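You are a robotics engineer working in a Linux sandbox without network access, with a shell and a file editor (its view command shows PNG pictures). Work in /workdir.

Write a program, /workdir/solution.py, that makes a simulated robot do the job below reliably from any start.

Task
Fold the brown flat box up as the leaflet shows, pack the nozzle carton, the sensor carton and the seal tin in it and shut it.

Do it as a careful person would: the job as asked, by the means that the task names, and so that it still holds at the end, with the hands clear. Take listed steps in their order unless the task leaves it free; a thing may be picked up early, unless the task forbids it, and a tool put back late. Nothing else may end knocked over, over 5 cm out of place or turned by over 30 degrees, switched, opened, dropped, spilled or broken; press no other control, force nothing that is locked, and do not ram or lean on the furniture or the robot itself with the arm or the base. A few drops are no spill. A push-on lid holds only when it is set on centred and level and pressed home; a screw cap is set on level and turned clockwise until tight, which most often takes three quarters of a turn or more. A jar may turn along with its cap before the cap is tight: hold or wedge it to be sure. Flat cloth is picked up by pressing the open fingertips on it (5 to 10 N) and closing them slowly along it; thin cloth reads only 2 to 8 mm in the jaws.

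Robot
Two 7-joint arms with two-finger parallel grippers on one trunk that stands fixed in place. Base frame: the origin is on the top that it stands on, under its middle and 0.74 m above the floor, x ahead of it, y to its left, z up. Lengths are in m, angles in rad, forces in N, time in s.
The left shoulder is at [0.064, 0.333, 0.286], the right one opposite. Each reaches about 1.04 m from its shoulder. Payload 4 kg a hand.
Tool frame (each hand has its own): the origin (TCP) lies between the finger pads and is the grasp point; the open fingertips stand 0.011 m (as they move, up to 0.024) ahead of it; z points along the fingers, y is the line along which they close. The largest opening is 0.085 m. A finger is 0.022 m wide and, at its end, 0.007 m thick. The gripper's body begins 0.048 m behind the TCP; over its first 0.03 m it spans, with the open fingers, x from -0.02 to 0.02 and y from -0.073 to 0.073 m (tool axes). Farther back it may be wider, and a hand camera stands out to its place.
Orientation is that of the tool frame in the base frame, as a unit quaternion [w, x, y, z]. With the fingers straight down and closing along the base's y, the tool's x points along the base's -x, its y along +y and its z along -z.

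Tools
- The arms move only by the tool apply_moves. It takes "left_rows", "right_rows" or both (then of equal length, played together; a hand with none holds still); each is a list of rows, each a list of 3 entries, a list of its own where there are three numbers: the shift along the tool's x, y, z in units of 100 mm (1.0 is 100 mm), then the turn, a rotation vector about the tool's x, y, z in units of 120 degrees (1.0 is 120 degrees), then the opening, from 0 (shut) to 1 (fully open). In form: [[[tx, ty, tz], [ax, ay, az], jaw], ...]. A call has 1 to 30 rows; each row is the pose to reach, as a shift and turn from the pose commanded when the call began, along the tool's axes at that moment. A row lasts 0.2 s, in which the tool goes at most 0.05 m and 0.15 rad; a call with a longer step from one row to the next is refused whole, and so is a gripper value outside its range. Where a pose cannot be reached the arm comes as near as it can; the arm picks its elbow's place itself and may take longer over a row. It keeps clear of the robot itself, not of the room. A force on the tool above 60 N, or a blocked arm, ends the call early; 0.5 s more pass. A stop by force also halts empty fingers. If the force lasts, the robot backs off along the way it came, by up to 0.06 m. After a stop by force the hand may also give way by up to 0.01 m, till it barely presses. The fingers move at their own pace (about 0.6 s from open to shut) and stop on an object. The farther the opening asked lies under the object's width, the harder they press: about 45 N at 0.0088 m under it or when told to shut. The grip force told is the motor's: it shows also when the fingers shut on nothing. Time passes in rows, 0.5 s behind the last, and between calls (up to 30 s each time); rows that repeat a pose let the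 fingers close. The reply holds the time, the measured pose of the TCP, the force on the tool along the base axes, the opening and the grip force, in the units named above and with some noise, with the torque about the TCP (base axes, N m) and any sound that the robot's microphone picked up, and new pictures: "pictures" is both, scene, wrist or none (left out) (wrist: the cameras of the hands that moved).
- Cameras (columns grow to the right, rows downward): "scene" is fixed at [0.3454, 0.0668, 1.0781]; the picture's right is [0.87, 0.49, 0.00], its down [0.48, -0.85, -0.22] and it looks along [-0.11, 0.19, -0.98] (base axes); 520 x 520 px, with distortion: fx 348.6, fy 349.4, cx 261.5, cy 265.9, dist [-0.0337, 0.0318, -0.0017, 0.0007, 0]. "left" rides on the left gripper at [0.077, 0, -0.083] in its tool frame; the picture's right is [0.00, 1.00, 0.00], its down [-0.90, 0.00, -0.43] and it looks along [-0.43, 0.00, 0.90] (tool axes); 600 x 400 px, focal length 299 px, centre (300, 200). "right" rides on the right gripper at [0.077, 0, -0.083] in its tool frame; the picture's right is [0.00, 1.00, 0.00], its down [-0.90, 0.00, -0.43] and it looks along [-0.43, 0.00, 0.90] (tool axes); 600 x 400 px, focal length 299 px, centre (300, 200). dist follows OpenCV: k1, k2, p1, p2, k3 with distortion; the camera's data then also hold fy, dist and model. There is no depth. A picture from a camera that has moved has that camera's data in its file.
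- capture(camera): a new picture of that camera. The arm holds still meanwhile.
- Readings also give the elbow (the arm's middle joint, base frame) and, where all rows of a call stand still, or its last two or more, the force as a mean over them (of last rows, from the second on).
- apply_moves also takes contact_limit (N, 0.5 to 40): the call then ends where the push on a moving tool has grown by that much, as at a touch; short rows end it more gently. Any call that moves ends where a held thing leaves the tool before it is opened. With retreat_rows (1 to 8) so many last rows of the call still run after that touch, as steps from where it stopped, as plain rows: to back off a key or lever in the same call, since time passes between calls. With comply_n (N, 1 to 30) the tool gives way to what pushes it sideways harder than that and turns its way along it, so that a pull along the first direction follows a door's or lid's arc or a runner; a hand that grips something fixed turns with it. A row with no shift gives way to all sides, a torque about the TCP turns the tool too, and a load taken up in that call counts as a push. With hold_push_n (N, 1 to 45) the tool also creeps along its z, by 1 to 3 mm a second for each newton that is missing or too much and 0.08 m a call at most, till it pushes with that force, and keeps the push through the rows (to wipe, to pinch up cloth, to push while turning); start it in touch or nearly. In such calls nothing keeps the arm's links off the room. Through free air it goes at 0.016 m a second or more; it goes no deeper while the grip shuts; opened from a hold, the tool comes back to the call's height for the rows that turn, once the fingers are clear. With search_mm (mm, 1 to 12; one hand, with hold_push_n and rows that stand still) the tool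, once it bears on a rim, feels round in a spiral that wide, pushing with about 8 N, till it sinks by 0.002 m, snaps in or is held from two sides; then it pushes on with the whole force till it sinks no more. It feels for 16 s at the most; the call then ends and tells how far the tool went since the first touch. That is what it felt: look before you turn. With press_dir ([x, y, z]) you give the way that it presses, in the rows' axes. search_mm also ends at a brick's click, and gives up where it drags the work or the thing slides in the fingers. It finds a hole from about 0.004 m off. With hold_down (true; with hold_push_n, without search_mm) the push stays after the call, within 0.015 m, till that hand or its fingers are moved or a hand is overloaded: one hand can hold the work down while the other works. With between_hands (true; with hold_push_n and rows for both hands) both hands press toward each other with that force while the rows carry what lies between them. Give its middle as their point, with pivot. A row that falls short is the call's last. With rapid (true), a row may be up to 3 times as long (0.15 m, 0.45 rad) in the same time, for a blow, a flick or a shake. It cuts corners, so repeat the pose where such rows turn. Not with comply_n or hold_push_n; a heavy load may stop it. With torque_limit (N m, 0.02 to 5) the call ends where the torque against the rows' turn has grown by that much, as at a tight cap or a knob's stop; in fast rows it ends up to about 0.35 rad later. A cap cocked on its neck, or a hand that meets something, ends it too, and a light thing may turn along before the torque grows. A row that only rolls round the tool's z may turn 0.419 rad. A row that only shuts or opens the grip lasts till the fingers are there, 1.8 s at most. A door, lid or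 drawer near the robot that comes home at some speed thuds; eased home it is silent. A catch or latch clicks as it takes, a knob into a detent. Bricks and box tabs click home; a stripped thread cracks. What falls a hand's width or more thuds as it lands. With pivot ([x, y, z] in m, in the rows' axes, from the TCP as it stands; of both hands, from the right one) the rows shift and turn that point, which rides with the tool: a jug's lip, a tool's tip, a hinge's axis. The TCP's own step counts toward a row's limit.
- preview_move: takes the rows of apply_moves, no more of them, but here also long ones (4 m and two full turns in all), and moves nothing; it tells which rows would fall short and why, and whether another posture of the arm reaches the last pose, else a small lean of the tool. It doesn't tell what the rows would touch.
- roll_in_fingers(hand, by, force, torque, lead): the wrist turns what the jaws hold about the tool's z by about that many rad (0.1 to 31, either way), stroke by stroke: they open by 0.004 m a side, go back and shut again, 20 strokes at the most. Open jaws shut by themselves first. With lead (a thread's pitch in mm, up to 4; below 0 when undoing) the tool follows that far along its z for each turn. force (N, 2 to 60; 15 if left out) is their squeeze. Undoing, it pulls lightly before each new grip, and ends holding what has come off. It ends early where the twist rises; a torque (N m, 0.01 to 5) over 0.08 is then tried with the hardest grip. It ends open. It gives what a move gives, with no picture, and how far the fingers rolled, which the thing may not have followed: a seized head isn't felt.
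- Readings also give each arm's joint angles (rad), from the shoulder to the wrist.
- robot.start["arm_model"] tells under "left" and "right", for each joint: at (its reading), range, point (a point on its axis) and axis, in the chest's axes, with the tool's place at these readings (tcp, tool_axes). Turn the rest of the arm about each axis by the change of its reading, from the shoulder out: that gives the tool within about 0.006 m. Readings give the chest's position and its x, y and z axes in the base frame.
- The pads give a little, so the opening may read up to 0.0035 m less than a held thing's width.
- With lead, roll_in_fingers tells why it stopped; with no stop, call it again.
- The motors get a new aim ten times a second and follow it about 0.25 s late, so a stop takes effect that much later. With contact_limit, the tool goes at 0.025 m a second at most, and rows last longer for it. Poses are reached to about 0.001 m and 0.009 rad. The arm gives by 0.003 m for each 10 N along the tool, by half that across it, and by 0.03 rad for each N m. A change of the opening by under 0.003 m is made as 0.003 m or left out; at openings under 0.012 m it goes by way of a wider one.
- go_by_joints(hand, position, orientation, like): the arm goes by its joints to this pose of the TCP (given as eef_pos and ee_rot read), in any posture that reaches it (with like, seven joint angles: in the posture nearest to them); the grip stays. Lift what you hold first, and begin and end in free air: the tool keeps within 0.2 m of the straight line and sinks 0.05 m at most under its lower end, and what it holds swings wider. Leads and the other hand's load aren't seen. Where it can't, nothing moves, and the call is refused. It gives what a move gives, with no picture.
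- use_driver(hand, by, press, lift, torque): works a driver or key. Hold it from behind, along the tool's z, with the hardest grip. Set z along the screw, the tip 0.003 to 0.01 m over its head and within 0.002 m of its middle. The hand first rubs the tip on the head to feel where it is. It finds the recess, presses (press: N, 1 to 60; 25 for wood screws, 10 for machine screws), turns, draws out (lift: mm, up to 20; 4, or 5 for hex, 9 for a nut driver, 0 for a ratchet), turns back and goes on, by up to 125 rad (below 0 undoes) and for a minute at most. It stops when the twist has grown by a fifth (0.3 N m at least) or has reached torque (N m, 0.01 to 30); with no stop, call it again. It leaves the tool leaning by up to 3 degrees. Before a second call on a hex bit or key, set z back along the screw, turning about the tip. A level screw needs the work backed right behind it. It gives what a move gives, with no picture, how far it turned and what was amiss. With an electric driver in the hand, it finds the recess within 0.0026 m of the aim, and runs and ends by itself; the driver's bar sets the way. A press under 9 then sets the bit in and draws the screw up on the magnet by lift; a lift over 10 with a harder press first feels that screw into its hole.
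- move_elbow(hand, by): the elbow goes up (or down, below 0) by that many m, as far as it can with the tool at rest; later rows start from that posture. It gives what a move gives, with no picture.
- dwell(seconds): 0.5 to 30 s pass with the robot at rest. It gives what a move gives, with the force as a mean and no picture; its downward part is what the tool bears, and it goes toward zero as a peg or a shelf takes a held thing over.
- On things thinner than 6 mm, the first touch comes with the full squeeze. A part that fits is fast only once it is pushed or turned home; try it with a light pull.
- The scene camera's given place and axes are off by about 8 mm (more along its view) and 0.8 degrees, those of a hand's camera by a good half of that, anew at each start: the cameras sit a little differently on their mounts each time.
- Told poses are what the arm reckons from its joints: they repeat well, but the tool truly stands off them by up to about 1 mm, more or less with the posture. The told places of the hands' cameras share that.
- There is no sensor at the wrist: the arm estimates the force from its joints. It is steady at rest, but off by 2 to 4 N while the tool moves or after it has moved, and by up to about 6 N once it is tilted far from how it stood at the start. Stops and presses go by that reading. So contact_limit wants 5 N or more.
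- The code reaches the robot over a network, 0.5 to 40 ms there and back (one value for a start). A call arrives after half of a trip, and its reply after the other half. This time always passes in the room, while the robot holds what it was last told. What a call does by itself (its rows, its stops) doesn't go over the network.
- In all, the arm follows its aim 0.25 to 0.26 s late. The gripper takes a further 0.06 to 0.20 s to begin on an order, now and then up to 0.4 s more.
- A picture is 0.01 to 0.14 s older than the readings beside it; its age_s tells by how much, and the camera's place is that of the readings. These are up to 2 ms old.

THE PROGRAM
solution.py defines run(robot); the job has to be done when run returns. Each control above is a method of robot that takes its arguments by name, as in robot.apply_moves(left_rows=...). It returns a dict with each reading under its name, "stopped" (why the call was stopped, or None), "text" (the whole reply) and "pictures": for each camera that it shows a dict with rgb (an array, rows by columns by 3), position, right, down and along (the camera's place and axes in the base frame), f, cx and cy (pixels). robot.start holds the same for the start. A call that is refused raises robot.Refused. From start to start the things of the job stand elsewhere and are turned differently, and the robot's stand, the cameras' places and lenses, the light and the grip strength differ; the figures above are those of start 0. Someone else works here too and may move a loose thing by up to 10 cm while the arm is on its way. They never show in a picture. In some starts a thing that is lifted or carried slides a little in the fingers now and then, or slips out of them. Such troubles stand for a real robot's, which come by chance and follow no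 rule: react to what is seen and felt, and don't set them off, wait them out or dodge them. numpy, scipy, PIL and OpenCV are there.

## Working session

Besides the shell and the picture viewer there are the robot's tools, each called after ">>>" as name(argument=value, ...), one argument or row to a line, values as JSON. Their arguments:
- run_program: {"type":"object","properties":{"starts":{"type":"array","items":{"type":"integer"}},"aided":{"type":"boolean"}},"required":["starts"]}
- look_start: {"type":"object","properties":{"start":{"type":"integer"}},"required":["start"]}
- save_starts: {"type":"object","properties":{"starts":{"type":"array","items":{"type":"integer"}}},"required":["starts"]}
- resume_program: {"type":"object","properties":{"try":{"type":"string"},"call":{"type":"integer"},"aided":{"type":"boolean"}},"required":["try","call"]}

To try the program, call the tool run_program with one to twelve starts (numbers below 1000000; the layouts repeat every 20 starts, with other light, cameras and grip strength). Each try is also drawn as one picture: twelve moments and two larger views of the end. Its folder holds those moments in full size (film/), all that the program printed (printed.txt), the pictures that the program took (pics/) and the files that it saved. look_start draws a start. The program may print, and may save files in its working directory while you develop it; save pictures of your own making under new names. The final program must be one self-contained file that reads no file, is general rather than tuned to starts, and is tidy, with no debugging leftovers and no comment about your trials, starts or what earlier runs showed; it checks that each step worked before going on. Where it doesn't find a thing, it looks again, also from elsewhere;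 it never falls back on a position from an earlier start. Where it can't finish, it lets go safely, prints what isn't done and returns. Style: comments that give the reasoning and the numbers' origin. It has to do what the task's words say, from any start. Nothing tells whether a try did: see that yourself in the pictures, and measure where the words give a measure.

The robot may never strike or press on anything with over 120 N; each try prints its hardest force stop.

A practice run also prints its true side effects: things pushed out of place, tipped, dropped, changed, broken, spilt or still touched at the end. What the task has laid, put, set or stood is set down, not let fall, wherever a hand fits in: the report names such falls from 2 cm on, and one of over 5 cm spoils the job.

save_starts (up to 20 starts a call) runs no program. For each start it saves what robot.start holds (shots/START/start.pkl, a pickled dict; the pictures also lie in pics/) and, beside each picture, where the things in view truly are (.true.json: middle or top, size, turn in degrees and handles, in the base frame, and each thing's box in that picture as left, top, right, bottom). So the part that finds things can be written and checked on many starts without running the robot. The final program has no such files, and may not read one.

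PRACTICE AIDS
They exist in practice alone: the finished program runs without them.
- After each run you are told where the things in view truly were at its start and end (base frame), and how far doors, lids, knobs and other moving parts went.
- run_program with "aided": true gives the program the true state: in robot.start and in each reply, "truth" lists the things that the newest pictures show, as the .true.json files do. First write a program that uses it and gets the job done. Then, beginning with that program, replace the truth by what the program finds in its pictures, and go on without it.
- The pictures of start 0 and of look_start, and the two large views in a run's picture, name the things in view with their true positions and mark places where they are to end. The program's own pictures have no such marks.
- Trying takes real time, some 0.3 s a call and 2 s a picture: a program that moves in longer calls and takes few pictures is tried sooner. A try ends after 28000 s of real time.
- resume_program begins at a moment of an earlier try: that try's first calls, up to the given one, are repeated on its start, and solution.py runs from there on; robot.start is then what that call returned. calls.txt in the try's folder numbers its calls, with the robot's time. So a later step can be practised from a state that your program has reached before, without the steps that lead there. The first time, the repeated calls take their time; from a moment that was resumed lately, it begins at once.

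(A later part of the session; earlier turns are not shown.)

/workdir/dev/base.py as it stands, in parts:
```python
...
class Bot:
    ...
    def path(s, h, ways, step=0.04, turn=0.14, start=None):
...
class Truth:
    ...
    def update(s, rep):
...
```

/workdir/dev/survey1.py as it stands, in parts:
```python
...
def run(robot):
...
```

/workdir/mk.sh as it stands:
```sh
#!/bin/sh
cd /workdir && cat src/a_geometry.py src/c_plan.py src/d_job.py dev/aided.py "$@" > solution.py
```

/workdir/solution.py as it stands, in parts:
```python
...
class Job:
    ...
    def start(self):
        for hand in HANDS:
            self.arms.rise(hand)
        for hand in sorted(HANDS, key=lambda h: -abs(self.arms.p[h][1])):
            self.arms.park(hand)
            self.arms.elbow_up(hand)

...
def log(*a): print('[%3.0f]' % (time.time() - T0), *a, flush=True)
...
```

>>> run_program(
  starts=[0,1,3,4,5,7,10,11,12,13,15,16],
  aided=true,
)

```text
start 0: the program crashed; ended at 17 s after 7 calls; force stops 0; side effects: none; picture: runs/052_start0/film.png
truly, at the start (base frame, m): brown flat box middle [0.106, 0.165, 0.002], turned 18.0 degrees; nozzle carton middle [0.138, -0.198, 0.01], turned -15.0 degrees; brown flat box inside top [0.105, 0.166, 0.003], turned 18.0 degrees; sensor carton middle [0.255, 0.532, 0.01], turned -88.0 degrees; seal tin middle [0.135, -0.084, 0.01], turned -75.0 degrees; brown flat box right front ear middle [0.245, 0.097, 0.002], turned to -0.0 degrees (shut 90.0, open 0.0); brown flat box inner wall middle [0.156, 0.011, 0.002], turned to 0.0 degrees (shut 90.0, open 0.0); brown flat box wall top middle [0.147, 0.037, 0.002], turned to -0.0 degrees (shut 90.0, open 0.0); brown flat box front wall middle [0.139, 0.064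, 0.002], turned to -0.0 degrees (shut 90.0, open 0.0); brown flat box right side middle [0.211, 0.199, 0.002], turned to 0.0 degrees (shut 90.0, open 0.0); brown flat box right back ear middle [0.179, 0.3, 0.002], turned to 0.0 degrees (shut 90.0, open 0.0); brown flat box right lid wing middle [0.136, 0.396, 0.002], turned to 0.0 degrees (shut 90.0, open 0.0); brown flat box left front ear middle [0.034, 0.028, 0.002], turned to -0.0 degrees (shut 90.0, open 0.0)
truly, at the end (base frame, m): brown flat box middle [0.106, 0.165, 0.002], turned 18.0 degrees; nozzle carton middle [0.138, -0.198, 0.01], turned -15.0 degrees; brown flat box inside top [0.105, 0.166, 0.003], turned 18.0 degrees; sensor carton middle [0.255, 0.532, 0.01], turned -88.0 degrees; seal tin middle [0.135, -0.084, 0.01], turned -75.0 degrees
truly, parts that move: brown flat box right front ear turns from 90 (shut) to 0 (open) degrees: -0 at the start, -0 to -0 on the way, -0 at the end; brown flat box inner wall turns from 90 (shut) to 0 (open) degrees: 0 at the start, 0 to 0 on the way, 0 at the end; brown flat box wall top turns from 90 (shut) to 0 (open) degrees: -0 at the start, -0 to -0 on the way, -0 at the end; brown flat box front wall turns from 90 (shut) to 0 (open) degrees: -0 at the start, -0 to -0 on the way, -0 at the end; brown flat box right side turns from 90 (shut) to 0 (open) degrees: 0 at the start, 0 to 0 on the way, 0 at the end; brown flat box right back ear turns from 90 (shut) to 0 (open) degrees: 0 at the start, 0 to 0 on the way, 0 at the end; brown flat box right lid wing turns from 90 (shut) to 0 (open) degrees: 0 at the start, 0 to 0 on the way, 0 at the end; brown flat box left front ear turns from 90 (shut) to 0 (open) degrees: -0 at the start, -0 to -0 on the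 way, -0 at the end
Traceback (most recent call last):
  File "solution.py", line 1096, in run
    shoot('V%d' % i, hand)
    ~~~~~^^^^^^^^^^^^^^^^^
  File "solution.py", line 1090, in shoot
    shots.append((tag, cam, rep['pictures'][cam], rep['truth'], {h: arms.measured(h) for h in HANDS}, {h: rep[h + '_elbow'] for h in HANDS}))
                                                                                                          ~~~^^^^^^^^^^^^^^
KeyError: 'left_elbow'

start 1: the program crashed; ended at 15 s after 8 calls; force stops 0; side effects: none; picture: runs/052_start1/film.png
truly, at the start (base frame, m): brown flat box middle [0.157, -0.115, 0.002], turned 172.0 degrees; nozzle carton middle [0.138, 0.181, 0.01], turned -83.0 degrees; brown flat box inside top [0.157, -0.117, 0.003], turned 172.0 degrees; sensor carton middle [0.113, -0.604, 0.01], turned -140.0 degrees; seal tin middle [0.224, 0.233, 0.01], turned 17.0 degrees; leaflet middle [0.478, -0.135, 0.133], turned -93.0 degrees; brown flat box left front ear middle [0.282, -0.024, 0.002], turned to -0.0 degrees (shut 90.0, open 0.0); brown flat box left side middle [0.267, -0.13, 0.002], turned to 0.0 degrees (shut 90.0, open 0.0); brown flat box front wall middle [0.172, -0.01, 0.002], turned to -0.0 degrees (shut 90.0, open 0.0); brown flat box wall top middle [0.175, 0.018, 0.002], turned to -0.0 degrees (shut 90.0, open 0.0); brown flat box inner wall middle [0.179, 0.045, 0.002], turned to 0.0 degrees (shut 90.0, open 0.0); brown flat box left back ear middle [0.253, -0.235, 0.002], turned to 0.0 degrees (shut 90.0, open 0.0); brown flat box back wall middle [0.143, -0.22, 0.002], turned to -0.0 degrees (shut 90.0, open 0.0); brown flat box right front ear middle [0.062, 0.006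, 0.002], turned to -0.0 degrees (shut 90.0, open 0.0); brown flat box right side middle [0.047, -0.1, 0.002], turned to 0.0 degrees (shut 90.0, open 0.0); brown flat box left lid wing middle [0.229, -0.337, 0.002], turned to 0.0 degrees (shut 90.0, open 0.0)
truly, at the end (base frame, m): brown flat box middle [0.157, -0.115, 0.002], turned 172.0 degrees; nozzle carton middle [0.138, 0.181, 0.01], turned -83.0 degrees; brown flat box inside top [0.157, -0.117, 0.003], turned 172.0 degrees; sensor carton middle [0.113, -0.604, 0.01], turned -140.0 degrees; seal tin middle [0.224, 0.233, 0.01], turned 17.0 degrees; leaflet middle [0.478, -0.135, 0.133], turned -93.0 degrees; brown flat box left lid wing middle [0.229, -0.337, 0.002], turned to 0.0 degrees (shut 90.0, open 0.0); brown flat box left back ear middle [0.253, -0.235, 0.002], turned to 0.0 degrees (shut 90.0, open 0.0); brown flat box lid middle [0.129, -0.321, 0.002], turned to 0.0 degrees (shut 90.0, open 0.0); brown flat box lid flap middle [0.116, -0.416, 0.002], turned to 0.0 degrees (shut 90.0, open 0.0); brown flat box left side middle [0.267, -0.13, 0.002], turned to 0.0 degrees (shut 90.0, open 0.0); brown flat box back wall middle [0.143, -0.22, 0.002], turned to -0.0 degrees (shut 90.0, open 0.0)
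truly, parts that move: brown flat box left front ear turns from 90 (shut) to 0 (open) degrees: -0 at the start, -0 to -0 on the way, -0 at the end; brown flat box left side turns from 90 (shut) to 0 (open) degrees: 0 at the start, 0 to 0 on the way, 0 at the end; brown flat box front wall turns from 90 (shut) to 0 (open) degrees: -0 at the start, -0 to -0 on the way, -0 at the end; brown flat box wall top turns from 90 (shut) to 0 (open) degrees: -0 at the start, -0 to -0 on the way, -0 at the end; brown flat box inner wall turns from 90 (shut) to 0 (open) degrees: 0 at the start, 0 to 0 on the way, 0 at the end; brown flat box left back ear turns from 90 (shut) to 0 (open) degrees: 0 at the start, 0 to 0 on the way, 0 at the end; brown flat box back wall turns from 90 (shut) to 0 (open) degrees: -0 at the start, -0 to -0 on the way, -0 at the end; brown flat box right front ear turns from 90 (shut) to 0 (open) degrees: -0 at the start, -0 to -0 on the way, -0 at the end
Traceback (most recent call last):
  File "solution.py", line 1096, in run
    shoot('V%d' % i, hand)
    ~~~~~^^^^^^^^^^^^^^^^^
  File "solution.py", line 1090, in shoot
    shots.append((tag, cam, rep['pictures'][cam], rep['truth'], {h: arms.measured(h) for h in HANDS}, {h: rep[h + '_elbow'] for h in HANDS}))
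                                                                                                          ~~~^^^^^^^^^^^^^^
KeyError: 'left_elbow'

start 3: the program crashed; ended at 12 s after 7 calls; force stops 0; side effects: none; picture: runs/052_start3/film.png
truly, at the start (base frame, m): brown flat box middle [0.183, -0.046, 0.002], turned 158.0 degrees; nozzle carton middle [0.003, 0.117, 0.01], turned -75.0 degrees; brown flat box inside top [0.182, -0.048, 0.003], turned 158.0 degrees; sensor carton middle [0.129, -0.553, 0.01], turned -160.0 degrees; seal tin middle [0.143, 0.219, 0.01], turned 8.0 degrees; leaflet middle [0.498, -0.177, 0.133], turned -91.0 degrees; brown flat box left front ear middle [0.326, 0.011, 0.002], turned to -0.0 degrees (shut 90.0, open 0.0); brown flat box left side middle [0.285, -0.088, 0.002], turned to 0.0 degrees (shut 90.0, open 0.0); brown flat box left lid wing middle [0.196, -0.279, 0.002], turned to 0.0 degrees (shut 90.0, open 0.0)
truly, at the end (base frame, m): brown flat box middle [0.183, -0.046, 0.002], turned 158.0 degrees; nozzle carton middle [0.003, 0.117, 0.01], turned -75.0 degrees; brown flat box inside top [0.182, -0.048, 0.003], turned 158.0 degrees; sensor carton middle [0.129, -0.553, 0.01], turned -160.0 degrees; seal tin middle [0.143, 0.219, 0.01], turned 8.0 degrees; leaflet middle [0.498, -0.177, 0.133], turned -91.0 degrees; brown flat box left lid wing middle [0.196, -0.279, 0.002], turned to 0.0 degrees (shut 90.0, open 0.0); brown flat box left back ear middle [0.245, -0.186, 0.002], turned to 0.0 degrees (shut 90.0, open 0.0); brown flat box left side middle [0.285, -0.088, 0.002], turned to 0.0 degrees (shut 90.0, open 0.0)
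truly, parts that move: brown flat box left front ear turns from 90 (shut) to 0 (open) degrees: -0 at the start, -0 to -0 on the way, -0 at the end; brown flat box left side turns from 90 (shut) to 0 (open) degrees: 0 at the start, 0 to 0 on the way, 0 at the end; brown flat box left lid wing turns from 90 (shut) to 0 (open) degrees: 0 at the start, 0 to 0 on the way, 0 at the end; brown flat box left back ear turns from 90 (shut) to 0 (open) degrees: 0 at the start, 0 to 0 on the way, 0 at the end; brown flat box inner wall turns from 90 (shut) to 0 (open) degrees: 0 at the start, 0 to 0 on the way, 0 at the end
Traceback (most recent call last):
  File "solution.py", line 1096, in run
    shoot('V%d' % i, hand)
    ~~~~~^^^^^^^^^^^^^^^^^
  File "solution.py", line 1090, in shoot
    shots.append((tag, cam, rep['pictures'][cam], rep['truth'], {h: arms.measured(h) for h in HANDS}, {h: rep[h + '_elbow'] for h in HANDS}))
                                                                                                          ~~~^^^^^^^^^^^^^^
KeyError: 'left_elbow'

start 4: the program crashed; ended at 15 s after 8 calls; force stops 0; side effects: none; picture: runs/052_start4/film.png
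truly, at the start (base frame, m): brown flat box middle [0.154, 0.076, 0.002], turned -179.0 degrees; nozzle carton middle [0.256, 0.361, 0.01], turned -96.0 degrees; brown flat box inside top [0.154, 0.074, 0.003], turned -179.0 degrees; sensor carton middle [0.161, -0.355, 0.01], turned 72.0 degrees; seal tin middle [0.158, 0.362, 0.01], turned 157.0 degrees; leaflet middle [0.433, 0.003, 0.133], turned -103.0 degrees; brown flat box left side middle [0.266, 0.077, 0.002], turned to 0.0 degrees (shut 90.0, open 0.0); brown flat box left back ear middle [0.267, -0.028, 0.002], turned to 0.0 degrees (shut 90.0, open 0.0); brown flat box left front ear middle [0.264, 0.185, 0.002], turned to -0.0 degrees (shut 90.0, open 0.0); brown flat box left lid wing middle [0.258, -0.133, 0.002], turned to 0.0 degrees (shut 90.0, open 0.0); brown flat box back wall middle [0.156, -0.03, 0.002], turned to -0.0 degrees (shut 90.0, open 0.0); brown flat box front wall middle [0.153, 0.182, 0.002], turned to -0.0 degrees (shut 90.0, open 0.0); brown flat box lid middle [0.157, -0.131, 0.002], turned to 0.0 degrees (shut 90.0, open 0.0); brown flat box wall top middle [0.153, 0.21, 0.002], turned to -0.0 degrees (shut 90.0, open 0.0); brown flat box inner wall middle [0.152, 0.238, 0.002], turned to 0.0 degrees (shut 90.0, open 0.0); brown flat box right side middle [0.043, 0.075, 0.002], turned to 0.0 degrees (shut 90.0, open 0.0)
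truly, at the end (base frame, m): brown flat box middle [0.154, 0.076, 0.002], turned -179.0 degrees; nozzle carton middle [0.256, 0.361, 0.01], turned -96.0 degrees; brown flat box inside top [0.154, 0.074, 0.003], turned -179.0 degrees; sensor carton middle [0.161, -0.355, 0.01], turned 72.0 degrees; seal tin middle [0.158, 0.362, 0.01], turned 157.0 degrees; brown flat box lid flap middle [0.158, -0.228, 0.002], turned to 0.0 degrees (shut 90.0, open 0.0); brown flat box left lid wing middle [0.258, -0.133, 0.002], turned to 0.0 degrees (shut 90.0, open 0.0)
truly, parts that move: brown flat box left side turns from 90 (shut) to 0 (open) degrees: 0 at the start, 0 to 0 on the way, 0 at the end; brown flat box left back ear turns from 90 (shut) to 0 (open) degrees: 0 at the start, 0 to 0 on the way, 0 at the end; brown flat box left front ear turns from 90 (shut) to 0 (open) degrees: -0 at the start, -0 to -0 on the way, -0 at the end; brown flat box left lid wing turns from 90 (shut) to 0 (open) degrees: 0 at the start, 0 to 0 on the way, 0 at the end; brown flat box back wall turns from 90 (shut) to 0 (open) degrees: -0 at the start, -0 to -0 on the way, -0 at the end; brown flat box front wall turns from 90 (shut) to 0 (open) degrees: -0 at the start, -0 to -0 on the way, -0 at the end; brown flat box lid turns from 90 (shut) to 0 (open) degrees: 0 at the start, 0 to 0 on the way, 0 at the end; brown flat box wall top turns from 90 (shut) to 0 (open) degrees: -0 at the start, -0 to -0 on the way, -0 at the end
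Traceback (most recent call last):
  File "solution.py", line 1096, in run
    shoot('V%d' % i, hand)
    ~~~~~^^^^^^^^^^^^^^^^^
  File "solution.py", line 1090, in shoot
    shots.append((tag, cam, rep['pictures'][cam], rep['truth'], {h: arms.measured(h) for h in HANDS}, {h: rep[h + '_elbow'] for h in HANDS}))
                                                                                                          ~~~^^^^^^^^^^^^^^
KeyError: 'left_elbow'

start 5: the program crashed; ended at 13 s after 7 calls; force stops 0; side effects: none; picture: runs/052_start5/film.png
truly, at the start (base frame, m): brown flat box middle [0.085, 0.169, 0.002], turned -171.0 degrees; nozzle carton middle [0.32, 0.326, 0.01], turned 71.0 degrees; brown flat box inside top [0.086, 0.167, 0.003], turned -171.0 degrees; sensor carton middle [0.181, -0.236, 0.01], turned 10.0 degrees; leaflet middle [0.432, 0.002, 0.133], turned -108.0 degrees; brown flat box left lid wing middle [0.217, -0.024, 0.002], turned to 0.0 degrees (shut 90.0, open 0.0); brown flat box left back ear middle [0.211, 0.081, 0.002], turned to 0.0 degrees (shut 90.0, open 0.0); brown flat box left side middle [0.195, 0.186, 0.002], turned to 0.0 degrees (shut 90.0, open 0.0); brown flat box lid middle [0.117, -0.036, 0.002], turned to 0.0 degrees (shut 90.0, open 0.0); brown flat box back wall middle [0.101, 0.064, 0.002], turned to -0.0 degrees (shut 90.0, open 0.0); brown flat box lid flap middle [0.131, -0.131, 0.002], turned to 0.0 degrees (shut 90.0, open 0.0); brown flat box left front ear middle [0.179, 0.292, 0.002], turned to -0.0 degrees (shut 90.0, open 0.0)
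truly, at the end (base frame, m): brown flat box middle [0.085, 0.169, 0.002], turned -171.0 degrees; nozzle carton middle [0.32, 0.326, 0.01], turned 71.0 degrees; brown flat box inside top [0.086, 0.167, 0.003], turned -171.0 degrees; sensor carton middle [0.181, -0.236, 0.01], turned 10.0 degrees; seal tin middle [0.166, 0.499, 0.01], turned -145.0 degrees
truly, parts that move: brown flat box left lid wing turns from 90 (shut) to 0 (open) degrees: 0 at the start, 0 to 0 on the way, 0 at the end; brown flat box left back ear turns from 90 (shut) to 0 (open) degrees: 0 at the start, 0 to 0 on the way, 0 at the end; brown flat box left side turns from 90 (shut) to 0 (open) degrees: 0 at the start, 0 to 0 on the way, 0 at the end; brown flat box lid turns from 90 (shut) to 0 (open) degrees: 0 at the start, 0 to 0 on the way, 0 at the end; brown flat box back wall turns from 90 (shut) to 0 (open) degrees: -0 at the start, -0 to -0 on the way, -0 at the end; brown flat box lid flap turns from 90 (shut) to 0 (open) degrees: 0 at the start, 0 to 0 on the way, 0 at the end; brown flat box left front ear turns from 90 (shut) to 0 (open) degrees: -0 at the start, -0 to -0 on the way, -0 at the end
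Traceback (most recent call last):
  File "solution.py", line 1096, in run
    shoot('V%d' % i, hand)
    ~~~~~^^^^^^^^^^^^^^^^^
  File "solution.py", line 1090, in shoot
    shots.append((tag, cam, rep['pictures'][cam], rep['truth'], {h: arms.measured(h) for h in HANDS}, {h: rep[h + '_elbow'] for h in HANDS}))
                                                                                                          ~~~^^^^^^^^^^^^^^
KeyError: 'left_elbow'

start 7: the program crashed; ended at 13 s after 7 calls; force stops 0; side effects: none; picture: runs/052_start7/film.png
truly, at the start (base frame, m): brown flat box middle [0.079, -0.152, 0.002], turned 177.0 degrees; nozzle carton middle [0.252, 0.242, 0.01], turned -10.0 degrees; brown flat box inside top [0.079, -0.154, 0.003], turned 177.0 degrees; sensor carton middle [0.144, -0.624, 0.01], turned 179.0 degrees; seal tin middle [-0.003, 0.165, 0.01], turned 97.0 degrees; leaflet middle [0.415, -0.103, 0.133], turned -72.0 degrees; brown flat box left front ear middle [0.196, -0.051, 0.002], turned to -0.0 degrees (shut 90.0, open 0.0); brown flat box left side middle [0.19, -0.158, 0.002], turned to 0.0 degrees (shut 90.0, open 0.0); brown flat box left lid wing middle [0.169, -0.368, 0.002], turned to 0.0 degrees (shut 90.0, open 0.0); brown flat box wall top middle [0.086, -0.018, 0.002], turned to -0.0 degrees (shut 90.0, open 0.0); brown flat box inner wall middle [0.088, 0.009, 0.002], turned to 0.0 degrees (shut 90.0, open 0.0); brown flat box front wall middle [0.085, -0.046, 0.002], turned to -0.0 degrees (shut 90.0, open 0.0); brown flat box left back ear middle [0.185, -0.264, 0.002], turned to 0.0 degrees (shut 90.0, open 0.0)
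truly, at the end (base frame, m): brown flat box middle [0.079, -0.152, 0.002], turned 177.0 degrees; nozzle carton middle [0.252, 0.242, 0.01], turned -10.0 degrees; brown flat box inside top [0.079, -0.154, 0.003], turned 177.0 degrees; sensor carton middle [0.144, -0.624, 0.01], turned 179.0 degrees; seal tin middle [-0.003, 0.165, 0.01], turned 97.0 degrees; leaflet middle [0.415, -0.103, 0.133], turned -72.0 degrees; brown flat box left lid wing middle [0.169, -0.368, 0.002], turned to 0.0 degrees (shut 90.0, open 0.0); brown flat box left back ear middle [0.185, -0.264, 0.002], turned to 0.0 degrees (shut 90.0, open 0.0); brown flat box left side middle [0.19, -0.158, 0.002], turned to 0.0 degrees (shut 90.0, open 0.0); brown flat box lid middle [0.068, -0.359, 0.002], turned to 0.0 degrees (shut 90.0, open 0.0)
truly, parts that move: brown flat box left front ear turns from 90 (shut) to 0 (open) degrees: -0 at the start, -0 to -0 on the way, -0 at the end; brown flat box left side turns from 90 (shut) to 0 (open) degrees: 0 at the start, 0 to 0 on the way, 0 at the end; brown flat box left lid wing turns from 90 (shut) to 0 (open) degrees: 0 at the start, 0 to 0 on the way, 0 at the end; brown flat box wall top turns from 90 (shut) to 0 (open) degrees: -0 at the start, -0 to -0 on the way, -0 at the end; brown flat box inner wall turns from 90 (shut) to 0 (open) degrees: 0 at the start, 0 to 0 on the way, 0 at the end; brown flat box front wall turns from 90 (shut) to 0 (open) degrees: -0 at the start, -0 to -0 on the way, -0 at the end; brown flat box left back ear turns from 90 (shut) to 0 (open) degrees: 0 at the start, 0 to 0 on the way, 0 at the end; brown flat box lid turns from 90 (shut) to 0 (open) degrees: 0 at the start, 0 to 0 on the way, 0 at the end
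Traceback (most recent call last):
  File "solution.py", line 1096, in run
    shoot('V%d' % i, hand)
    ~~~~~^^^^^^^^^^^^^^^^^
  File "solution.py", line 1090, in shoot
    shots.append((tag, cam, rep['pictures'][cam], rep['truth'], {h: arms.measured(h) for h in HANDS}, {h: rep[h + '_elbow'] for h in HANDS}))
                                                                                                          ~~~^^^^^^^^^^^^^^
KeyError: 'left_elbow'

start 10: the program crashed; ended at 15 s after 8 calls; force stops 0; side effects: none; picture: runs/052_start10/film.png
truly, at the start (base frame, m): brown flat box middle [0.235, -0.313, 0.002], turned -15.0 degrees; nozzle carton middle [0.298, -0.59, 0.01], turned -105.0 degrees; brown flat box inside top [0.235, -0.311, 0.003], turned -15.0 degrees; sensor carton middle [0.218, 0.075, 0.01], turned -68.0 degrees; seal tin middle [0.142, -0.544, 0.01], turned 161.0 degrees; brown flat box lid flap middle [0.315, -0.02, 0.002], turned to 0.0 degrees (shut 90.0, open 0.0); brown flat box right lid wing middle [0.388, -0.136, 0.002], turned to 0.0 degrees (shut 90.0, open 0.0); brown flat box lid middle [0.29, -0.113, 0.002], turned to 0.0 degrees (shut 90.0, open 0.0); brown flat box right front ear middle [0.314, -0.446, 0.002], turned to -0.0 degrees (shut 90.0, open 0.0); brown flat box left lid wing middle [0.193, -0.083, 0.002], turned to 0.0 degrees (shut 90.0, open 0.0); brown flat box right back ear middle [0.37, -0.24, 0.002], turned to 0.0 degrees (shut 90.0, open 0.0); brown flat box back wall middle [0.263, -0.21, 0.002], turned to -0.0 degrees (shut 90.0, open 0.0); brown flat box right side middle [0.342, -0.342, 0.002], turned to 0.0 degrees (shut 90.0, open 0.0); brown flat box wall top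 middle [0.199, -0.442, 0.002], turned to -0.0 degrees (shut 90.0, open 0.0); brown flat box front wall middle [0.207, -0.415, 0.002], turned to -0.0 degrees (shut 90.0, open 0.0); brown flat box inner wall middle [0.192, -0.468, 0.002], turned to 0.0 degrees (shut 90.0, open 0.0)
truly, at the end (base frame, m): brown flat box middle [0.235, -0.313, 0.002], turned -15.0 degrees; nozzle carton middle [0.298, -0.59, 0.01], turned -105.0 degrees; brown flat box inside top [0.235, -0.311, 0.003], turned -15.0 degrees; sensor carton middle [0.218, 0.075, 0.01], turned -68.0 degrees; seal tin middle [0.142, -0.544, 0.01], turned 161.0 degrees; brown flat box right side middle [0.342, -0.342, 0.002], turned to 0.0 degrees (shut 90.0, open 0.0); brown flat box right front ear middle [0.314, -0.446, 0.002], turned to -0.0 degrees (shut 90.0, open 0.0); brown flat box right back ear middle [0.37, -0.24, 0.002], turned to 0.0 degrees (shut 90.0, open 0.0); brown flat box front wall middle [0.207, -0.415, 0.002], turned to -0.0 degrees (shut 90.0, open 0.0); brown flat box wall top middle [0.199, -0.442, 0.002], turned to -0.0 degrees (shut 90.0, open 0.0); brown flat box inner wall middle [0.192, -0.468, 0.002], turned to 0.0 degrees (shut 90.0, open 0.0); brown flat box back wall middle [0.263, -0.21, 0.002], turned to -0.0 degrees (shut 90.0, open 0.0); brown flat box right lid wing middle [0.388, -0.136, 0.002], turned to 0.0 degrees (shut 90.0, open 0.0); brown flat box left side middle [0.128, -0.283, 0.002], turned to 0.0 degrees (shut 90.0, open 0.0); brown flat box left front ear middle [0.099, -0.387, 0.002], turned to -0.0 degrees (shut 90.0, open 0.0); brown flat box lid middle [0.29, -0.113, 0.002], turned to 0.0 degrees (shut 90.0, open 0.0)
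truly, parts that move: brown flat box lid flap turns from 90 (shut) to 0 (open) degrees: 0 at the start, 0 to 0 on the way, 0 at the end; brown flat box right lid wing turns from 90 (shut) to 0 (open) degrees: 0 at the start, 0 to 0 on the way, 0 at the end; brown flat box lid turns from 90 (shut) to 0 (open) degrees: 0 at the start, 0 to 0 on the way, 0 at the end; brown flat box right front ear turns from 90 (shut) to 0 (open) degrees: -0 at the start, -0 to -0 on the way, -0 at the end; brown flat box left lid wing turns from 90 (shut) to 0 (open) degrees: 0 at the start, 0 to 0 on the way, 0 at the end; brown flat box right back ear turns from 90 (shut) to 0 (open) degrees: 0 at the start, 0 to 0 on the way, 0 at the end; brown flat box back wall turns from 90 (shut) to 0 (open) degrees: -0 at the start, -0 to -0 on the way, -0 at the end; brown flat box right side turns from 90 (shut) to 0 (open) degrees: 0 at the start, 0 to 0 on the way, 0 at the end
Traceback (most recent call last):
  File "solution.py", line 1096, in run
    shoot('V%d' % i, hand)
    ~~~~~^^^^^^^^^^^^^^^^^
  File "solution.py", line 1090, in shoot
    shots.append((tag, cam, rep['pictures'][cam], rep['truth'], {h: arms.measured(h) for h in HANDS}, {h: rep[h + '_elbow'] for h in HANDS}))
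                                                                                                          ~~~^^^^^^^^^^^^^^
KeyError: 'left_elbow'

start 11: the program crashed; ended at 13 s after 7 calls; force stops 0; side effects: none; picture: runs/052_start11/film.png
truly, at the start (base frame, m): brown flat box middle [0.035, 0.154, 0.002], turned -5.0 degrees; nozzle carton middle [0.051, -0.226, 0.01], turned -27.0 degrees; brown flat box inside top [0.035, 0.155, 0.003], turned -5.0 degrees; sensor carton middle [-0.014, 0.645, 0.01], turned -22.0 degrees; seal tin middle [0.103, -0.123, 0.01], turned 84.0 degrees; brown flat box right front ear middle [0.137, 0.037, 0.002], turned to -0.0 degrees (shut 90.0, open 0.0); brown flat box right side middle [0.146, 0.144, 0.002], turned to 0.0 degrees (shut 90.0, open 0.0); brown flat box right lid wing middle [0.154, 0.355, 0.002], turned to 0.0 degrees (shut 90.0, open 0.0)
truly, at the end (base frame, m): brown flat box middle [0.035, 0.154, 0.002], turned -5.0 degrees; nozzle carton middle [0.051, -0.226, 0.01], turned -27.0 degrees; brown flat box inside top [0.035, 0.155, 0.003], turned -5.0 degrees; sensor carton middle [-0.014, 0.645, 0.01], turned -22.0 degrees; seal tin middle [0.103, -0.123, 0.01], turned 84.0 degrees
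truly, parts that move: brown flat box right front ear turns from 90 (shut) to 0 (open) degrees: -0 at the start, -0 to -0 on the way, -0 at the end; brown flat box right side turns from 90 (shut) to 0 (open) degrees: 0 at the start, 0 to 0 on the way, 0 at the end; brown flat box right lid wing turns from 90 (shut) to 0 (open) degrees: 0 at the start, 0 to 0 on the way, 0 at the end; brown flat box right back ear turns from 90 (shut) to 0 (open) degrees: 0 at the start, 0 to 0 on the way, 0 at the end
Traceback (most recent call last):
  File "solution.py", line 1096, in run
    shoot('V%d' % i, hand)
    ~~~~~^^^^^^^^^^^^^^^^^
  File "solution.py", line 1090, in shoot
    shots.append((tag, cam, rep['pictures'][cam], rep['truth'], {h: arms.measured(h) for h in HANDS}, {h: rep[h + '_elbow'] for h in HANDS}))
                                                                                                          ~~~^^^^^^^^^^^^^^
KeyError: 'left_elbow'

start 12: the program crashed; ended at 15 s after 8 calls; force stops 0; side effects: none; picture: runs/052_start12/film.png
truly, at the start (base frame, m): brown flat box middle [0.072, -0.149, 0.002], turned 174.0 degrees; brown flat box inside top [0.072, -0.151, 0.003], turned 174.0 degrees; sensor carton middle [0.234, -0.487, 0.01], turned -53.0 degrees; leaflet middle [0.406, -0.242, 0.133], turned -92.0 degrees; brown flat box left front ear middle [0.193, -0.053, 0.002], turned to -0.0 degrees (shut 90.0, open 0.0); brown flat box left side middle [0.182, -0.16, 0.002], turned to 0.0 degrees (shut 90.0, open 0.0); brown flat box inner wall middle [0.087, 0.012, 0.002], turned to 0.0 degrees (shut 90.0, open 0.0); brown flat box wall top middle [0.085, -0.016, 0.002], turned to -0.0 degrees (shut 90.0,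 open 0.0); brown flat box front wall middle [0.082, -0.043, 0.002], turned to -0.0 degrees (shut 90.0, open 0.0); brown flat box left back ear middle [0.172, -0.265, 0.002], turned to 0.0 degrees (shut 90.0, open 0.0); brown flat box left lid wing middle [0.152, -0.368, 0.002], turned to 0.0 degrees (shut 90.0, open 0.0)
truly, at the end (base frame, m): brown flat box middle [0.072, -0.149, 0.002], turned 174.0 degrees; nozzle carton middle [0.005, 0.18, 0.01], turned -168.0 degrees; brown flat box inside top [0.072, -0.151, 0.003], turned 174.0 degrees; seal tin middle [0.108, 0.132, 0.01], turned 10.0 degrees; leaflet middle [0.406, -0.242, 0.133], turned -92.0 degrees; brown flat box left lid wing middle [0.152, -0.368, 0.002], turned to 0.0 degrees (shut 90.0, open 0.0); brown flat box left back ear middle [0.172, -0.265, 0.002], turned to 0.0 degrees (shut 90.0, open 0.0); brown flat box left side middle [0.182, -0.16, 0.002], turned to 0.0 degrees (shut 90.0, open 0.0)
truly, parts that move: brown flat box left front ear turns from 90 (shut) to 0 (open) degrees: -0 at the start, -0 to -0 on the way, -0 at the end; brown flat box left side turns from 90 (shut) to 0 (open) degrees: 0 at the start, 0 to 0 on the way, 0 at the end; brown flat box inner wall turns from 90 (shut) to 0 (open) degrees: 0 at the start, 0 to 0 on the way, 0 at the end; brown flat box wall top turns from 90 (shut) to 0 (open) degrees: -0 at the start, -0 to -0 on the way, -0 at the end; brown flat box front wall turns from 90 (shut) to 0 (open) degrees: -0 at the start, -0 to -0 on the way, -0 at the end; brown flat box left back ear turns from 90 (shut) to 0 (open) degrees: 0 at the start, 0 to 0 on the way, 0 at the end; brown flat box left lid wing turns from 90 (shut) to 0 (open) degrees: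 0 at the start, 0 to 0 on the way, 0 at the end
Traceback (most recent call last):
  File "solution.py", line 1096, in run
    shoot('V%d' % i, hand)
    ~~~~~^^^^^^^^^^^^^^^^^
  File "solution.py", line 1090, in shoot
    shots.append((tag, cam, rep['pictures'][cam], rep['truth'], {h: arms.measured(h) for h in HANDS}, {h: rep[h + '_elbow'] for h in HANDS}))
                                                                                                          ~~~^^^^^^^^^^^^^^
KeyError: 'left_elbow'

start 13: the program crashed; ended at 16 s after 8 calls; force stops 0; side effects: none; picture: runs/052_start13/film.png
truly, at the start (base frame, m): brown flat box middle [0.228, 0.067, 0.002], turned 17.0 degrees; nozzle carton middle [0.077, -0.12, 0.01], turned -156.0 degrees; brown flat box inside top [0.227, 0.069, 0.003], turned 17.0 degrees; sensor carton middle [0.315, 0.485, 0.01], turned 135.0 degrees; seal tin middle [0.265, -0.265, 0.01], turned 15.0 degrees; brown flat box right front ear middle [0.365, -0.004, 0.002], turned to -0.0 degrees (shut 90.0, open 0.0); brown flat box inner wall middle [0.274, -0.088, 0.002], turned to 0.0 degrees (shut 90.0, open 0.0); brown flat box wall top middle [0.266, -0.061, 0.002], turned to -0.0 degrees (shut 90.0, open 0.0); brown flat box front wall middle [0.258, -0.035, 0.002], turned to -0.0 degrees (shut 90.0, open 0.0); brown flat box right back ear middle [0.303, 0.2, 0.002], turned to 0.0 degrees (shut 90.0, open 0.0); brown flat box right lid wing middle [0.263, 0.298, 0.002], turned to 0.0 degrees (shut 90.0, open 0.0); brown flat box right side middle [0.334, 0.099, 0.002], turned to 0.0 degrees (shut 90.0, open 0.0); brown flat box left front ear middle [0.152, -0.068, 0.002], turned to -0.0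 degrees (shut 90.0, open 0.0); brown flat box lid middle [0.168, 0.265, 0.002], turned to 0.0 degrees (shut 90.0, open 0.0); brown flat box back wall middle [0.197, 0.169, 0.002], turned to -0.0 degrees (shut 90.0, open 0.0); brown flat box left side middle [0.121, 0.035, 0.002], turned to 0.0 degrees (shut 90.0, open 0.0)
truly, at the end (base frame, m): brown flat box middle [0.228, 0.067, 0.002], turned 17.0 degrees; nozzle carton middle [0.077, -0.12, 0.01], turned -156.0 degrees; brown flat box inside top [0.227, 0.069, 0.003], turned 17.0 degrees; sensor carton middle [0.315, 0.485, 0.01], turned 135.0 degrees; seal tin middle [0.265, -0.265, 0.01], turned 15.0 degrees
truly, parts that move: brown flat box right front ear turns from 90 (shut) to 0 (open) degrees: -0 at the start, -0 to -0 on the way, -0 at the end; brown flat box inner wall turns from 90 (shut) to 0 (open) degrees: 0 at the start, 0 to 0 on the way, 0 at the end; brown flat box wall top turns from 90 (shut) to 0 (open) degrees: -0 at the start, -0 to -0 on the way, -0 at the end; brown flat box front wall turns from 90 (shut) to 0 (open) degrees: -0 at the start, -0 to -0 on the way, -0 at the end; brown flat box right back ear turns from 90 (shut) to 0 (open) degrees: 0 at the start, 0 to 0 on the way, 0 at the end; brown flat box right lid wing turns from 90 (shut) to 0 (open) degrees: 0 at the start, 0 to 0 on the way, 0 at the end; brown flat box right side turns from 90 (shut) to 0 (open) degrees: 0 at the start, 0 to 0 on the way, 0 at the end; brown flat box left front ear turns from 90 (shut) to 0 (open) degrees: -0 at the start, -0 to -0 on the way, -0 at the end
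Traceback (most recent call last):
  File "solution.py", line 1096, in run
    shoot('V%d' % i, hand)
    ~~~~~^^^^^^^^^^^^^^^^^
  File "solution.py", line 1090, in shoot
    shots.append((tag, cam, rep['pictures'][cam], rep['truth'], {h: arms.measured(h) for h in HANDS}, {h: rep[h + '_elbow'] for h in HANDS}))
                                                                                                          ~~~^^^^^^^^^^^^^^
KeyError: 'left_elbow'

start 15: the program crashed; ended at 14 s after 7 calls; force stops 0; side effects: none; picture: runs/052_start15/film.png
truly, at the start (base frame, m): brown flat box middle [0.229, 0.128, 0.002], turned 8.0 degrees; nozzle carton middle [0.269, -0.164, 0.01], turned 43.0 degrees; brown flat box inside top [0.229, 0.13, 0.003], turned 8.0 degrees; sensor carton middle [0.024, 0.596, 0.01], turned 103.0 degrees; seal tin middle [0.124, -0.073, 0.01], turned 8.0 degrees; brown flat box right lid wing middle [0.299, 0.351, 0.002], turned to 0.0 degrees (shut 90.0, open 0.0); brown flat box right front ear middle [0.354, 0.038, 0.002], turned to -0.0 degrees (shut 90.0, open 0.0); brown flat box lid flap middle [0.186, 0.429, 0.002], turned to 0.0 degrees (shut 90.0, open 0.0); brown flat box wall top middle [0.248, -0.005, 0.002], turned to -0.0 degrees (shut 90.0, open 0.0); brown flat box right back ear middle [0.324, 0.249, 0.002], turned to 0.0 degrees (shut 90.0, open 0.0); brown flat box inner wall middle [0.252, -0.032, 0.002], turned to 0.0 degrees (shut 90.0, open 0.0); brown flat box front wall middle [0.244, 0.023, 0.002], turned to -0.0 degrees (shut 90.0, open 0.0); brown flat box right side middle [0.339, 0.144, 0.002], turned to 0.0 degrees (shut 90.0, open 0.0); brown flat box lid middle [0.199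, 0.333, 0.002], turned to 0.0 degrees (shut 90.0, open 0.0); brown flat box back wall middle [0.214, 0.233, 0.002], turned to -0.0 degrees (shut 90.0, open 0.0); brown flat box left front ear middle [0.134, 0.006, 0.002], turned to -0.0 degrees (shut 90.0, open 0.0)
truly, at the end (base frame, m): brown flat box middle [0.229, 0.128, 0.002], turned 8.0 degrees; nozzle carton middle [0.269, -0.164, 0.01], turned 43.0 degrees; brown flat box inside top [0.229, 0.13, 0.003], turned 8.0 degrees; sensor carton middle [0.024, 0.596, 0.01], turned 103.0 degrees; seal tin middle [0.124, -0.073, 0.01], turned 8.0 degrees
truly, parts that move: brown flat box right lid wing turns from 90 (shut) to 0 (open) degrees: 0 at the start, 0 to 0 on the way, 0 at the end; brown flat box right front ear turns from 90 (shut) to 0 (open) degrees: -0 at the start, -0 to -0 on the way, -0 at the end; brown flat box lid flap turns from 90 (shut) to 0 (open) degrees: 0 at the start, 0 to 0 on the way, 0 at the end; brown flat box wall top turns from 90 (shut) to 0 (open) degrees: -0 at the start, -0 to -0 on the way, -0 at the end; brown flat box right back ear turns from 90 (shut) to 0 (open) degrees: 0 at the start, 0 to 0 on the way, 0 at the end; brown flat box inner wall turns from 90 (shut) to 0 (open) degrees: 0 at the start, 0 to 0 on the way, 0 at the end; brown flat box front wall turns from 90 (shut) to 0 (open) degrees: -0 at the start, -0 to -0 on the way, -0 at the end; brown flat box right side turns from 90 (shut) to 0 (open) degrees: 0 at the start, 0 to 0 on the way, 0 at the end
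Traceback (most recent call last):
  File "solution.py", line 1096, in run
    shoot('V%d' % i, hand)
    ~~~~~^^^^^^^^^^^^^^^^^
  File "solution.py", line 1090, in shoot
    shots.append((tag, cam, rep['pictures'][cam], rep['truth'], {h: arms.measured(h) for h in HANDS}, {h: rep[h + '_elbow'] for h in HANDS}))
                                                                                                          ~~~^^^^^^^^^^^^^^
KeyError: 'left_elbow'

start 16: the program crashed; ended at 15 s after 8 calls; force stops 0; side effects: none; picture: runs/052_start16/film.png
truly, at the start (base frame, m): brown flat box middle [0.161, -0.041, 0.002], turned -179.0 degrees; nozzle carton middle [0.252, 0.228, 0.01], turned -94.0 degrees; brown flat box inside top [0.161, -0.043, 0.003], turned -179.0 degrees; sensor carton middle [0.209, -0.514, 0.01], turned 145.0 degrees; seal tin middle [0.158, 0.241, 0.01], turned 38.0 degrees; leaflet middle [0.393, -0.276, 0.133], turned -95.0 degrees; brown flat box left front ear middle [0.27, 0.068, 0.002], turned to -0.0 degrees (shut 90.0, open 0.0); brown flat box left side middle [0.272, -0.039, 0.002], turned to 0.0 degrees (shut 90.0, open 0.0); brown flat box left back ear middle [0.274, -0.145, 0.002], turned to 0.0 degrees (shut 90.0, open 0.0); brown flat box front wall middle [0.159, 0.065, 0.002], turned to -0.0 degrees (shut 90.0, open 0.0); brown flat box wall top middle [0.159, 0.093, 0.002], turned to -0.0 degrees (shut 90.0, open 0.0); brown flat box inner wall middle [0.158, 0.121, 0.002], turned to 0.0 degrees (shut 90.0, open 0.0); brown flat box left lid wing middle [0.266, -0.25, 0.002], turned to 0.0 degrees (shut 90.0, open 0.0); brown flat box back wall middle [0.163, -0.147, 0.002], turned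 to -0.0 degrees (shut 90.0, open 0.0); brown flat box lid flap middle [0.167, -0.345, 0.002], turned to 0.0 degrees (shut 90.0, open 0.0)
truly, at the end (base frame, m): brown flat box middle [0.161, -0.041, 0.002], turned -179.0 degrees; nozzle carton middle [0.252, 0.228, 0.01], turned -94.0 degrees; brown flat box inside top [0.161, -0.043, 0.003], turned -179.0 degrees; sensor carton middle [0.209, -0.514, 0.01], turned 145.0 degrees; seal tin middle [0.158, 0.241, 0.01], turned 38.0 degrees; leaflet middle [0.393, -0.276, 0.133], turned -95.0 degrees; brown flat box left lid wing middle [0.266, -0.25, 0.002], turned to 0.0 degrees (shut 90.0, open 0.0); brown flat box lid flap middle [0.167, -0.345, 0.002], turned to 0.0 degrees (shut 90.0, open 0.0); brown flat box lid middle [0.165, -0.248, 0.002], turned to 0.0 degrees (shut 90.0, open 0.0); brown flat box left back ear middle [0.274, -0.145, 0.002], turned to 0.0 degrees (shut 90.0, open 0.0)
truly, parts that move: brown flat box left front ear turns from 90 (shut) to 0 (open) degrees: -0 at the start, -0 to -0 on the way, -0 at the end; brown flat box left side turns from 90 (shut) to 0 (open) degrees: 0 at the start, 0 to 0 on the way, 0 at the end; brown flat box left back ear turns from 90 (shut) to 0 (open) degrees: 0 at the start, 0 to 0 on the way, 0 at the end; brown flat box front wall turns from 90 (shut) to 0 (open) degrees: -0 at the start, -0 to -0 on the way, -0 at the end; brown flat box wall top turns from 90 (shut) to 0 (open) degrees: -0 at the start, -0 to -0 on the way, -0 at the end; brown flat box inner wall turns from 90 (shut) to 0 (open) degrees: 0 at the start, 0 to 0 on the way, 0 at the end; brown flat box left lid wing turns from 90 (shut) to 0 (open) degrees: 0 at the start, 0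 to 0 on the way, 0 at the end; brown flat box back wall turns from 90 (shut) to 0 (open) degrees: -0 at the start, -0 to -0 on the way, -0 at the end
Traceback (most recent call last):
  File "solution.py", line 1096, in run
    shoot('V%d' % i, hand)
    ~~~~~^^^^^^^^^^^^^^^^^
  File "solution.py", line 1090, in shoot
    shots.append((tag, cam, rep['pictures'][cam], rep['truth'], {h: arms.measured(h) for h in HANDS}, {h: rep[h + '_elbow'] for h in HANDS}))
                                                                                                          ~~~^^^^^^^^^^^^^^
KeyError: 'left_elbow'
```

```bash
cd /workdir; ls runs | tail -12
```

```text
052_start0
052_start1
052_start10
052_start11
052_start12
052_start13
052_start15
052_start16
052_start3
052_start4
052_start5
052_start7
```

```bash
cd /workdir; cat > dev/mock.py <<'EOF'
"""Kinematic stand-in for the robot: checks row limits, no physics."""
import pickle, json, glob, numpy as np, copy
from scipy.spatial.transform import Rotation as Rot
class Refused(Exception): pass
class Mock:
    Refused = Refused
    def __init__(s, n):
        s.start = pickle.load(open(f'/workdir/shots/{n}/start.pkl', 'rb'))
        s.start['truth'] = [t for f in glob.glob(f'/workdir/shots/{n}/pics/*.true.json') for t in json.load(open(f))['things']]
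        s.r = {k: v for k, v in s.start.items() if k not in ('pictures', 'truth')}
        s.r.update(stopped=None, text=''); s.rows = 0; s.calls = 0; s.shots = 0; s.log = []
    def pose(s, h):
        w, x, y, z = s.r[h + '_ee_rot']; return np.array(s.r[h + '_eef_pos']), Rot.from_quat([x, y, z, w])
    def apply_moves(s, left_rows=None, right_rows=None, **kw):
        json.dumps([left_rows, right_rows, kw])
        for h, rows in (('left', left_rows), ('right', right_rows)):
            if not rows: continue
            assert len(rows) <= 30
            p0, R0 = s.pose(h); p, R = p0, R0
            for t, a, g in rows:
                p1 = p0 + R0.apply(np.array(t) * 0.1); R1 = R0 * Rot.from_rotvec(np.array(a) * np.radians(120))
                assert np.linalg.norm(p1 - p) <= 0.0501 and (R.inv() * R1).magnitude() <= 0.1501, (np.linalg.norm(p1 - p), (R.inv() * R1).magnitude())
                assert 0 <= g <= 1, g
                p, R = p1, R1; s.log.append((h, p, R.as_matrix(), g * 0.085))
            x, y, z, w = R.as_quat(); s.r[h + '_eef_pos'] = p.tolist(); s.r[h + '_ee_rot'] = [w, x, y, z]; s.r[h + '_finger_gap'] = g * 0.085
            s.rows += len(rows); s.r['time'] += 0.2 * len(rows) + 0.5
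        s.calls += 1
        return dict(s.r)
    def dwell(s, seconds): s.r['time'] += seconds; return dict(s.r)
    def go_by_joints(s, **kw): json.dumps(kw); s.r['time'] += 2; return dict(s.r)
    def capture(s, camera):
        s.shots += 1
        return {'pictures': {camera: s.start['pictures'][camera]}, 'truth': s.start['truth'], 'text': '', 'stopped': None}
EOF
sed -i "s/, {h: rep\[h + '_elbow'\] for h in HANDS}/, {h: arms.reading[h + '_elbow'] for h in HANDS}/" dev/survey1.py
./mk.sh dev/survey1.py; mkdir -p /tmp/w; cd /tmp/w; python3 -c "
import sys; sys.path[:0]=['/workdir','/workdir/dev']
import solution, mock
for n in range(20): solution.run(mock.Mock(n))
"
```

```text
[  0] done 57.2
[  1] done 49.599999999999994
[  1] done 48.8
[  1] done 48.29999999999999
[  1] done 49.199999999999996
[  1] done 49.49999999999999
[  1] done 49.099999999999994
[  2] done 53.49999999999999
[  2] done 48.4
[  2] done 46.699999999999996
[  3] done 51.599999999999994
[  3] done 57.4
[  3] done 54.59999999999999
[  4] done 49.0
[  4] done 48.199999999999996
[  4] done 50.69999999999999
[  4] done 48.99999999999999
[  4] done 48.4
[  5] done 48.9
[  5] done 48.9
```

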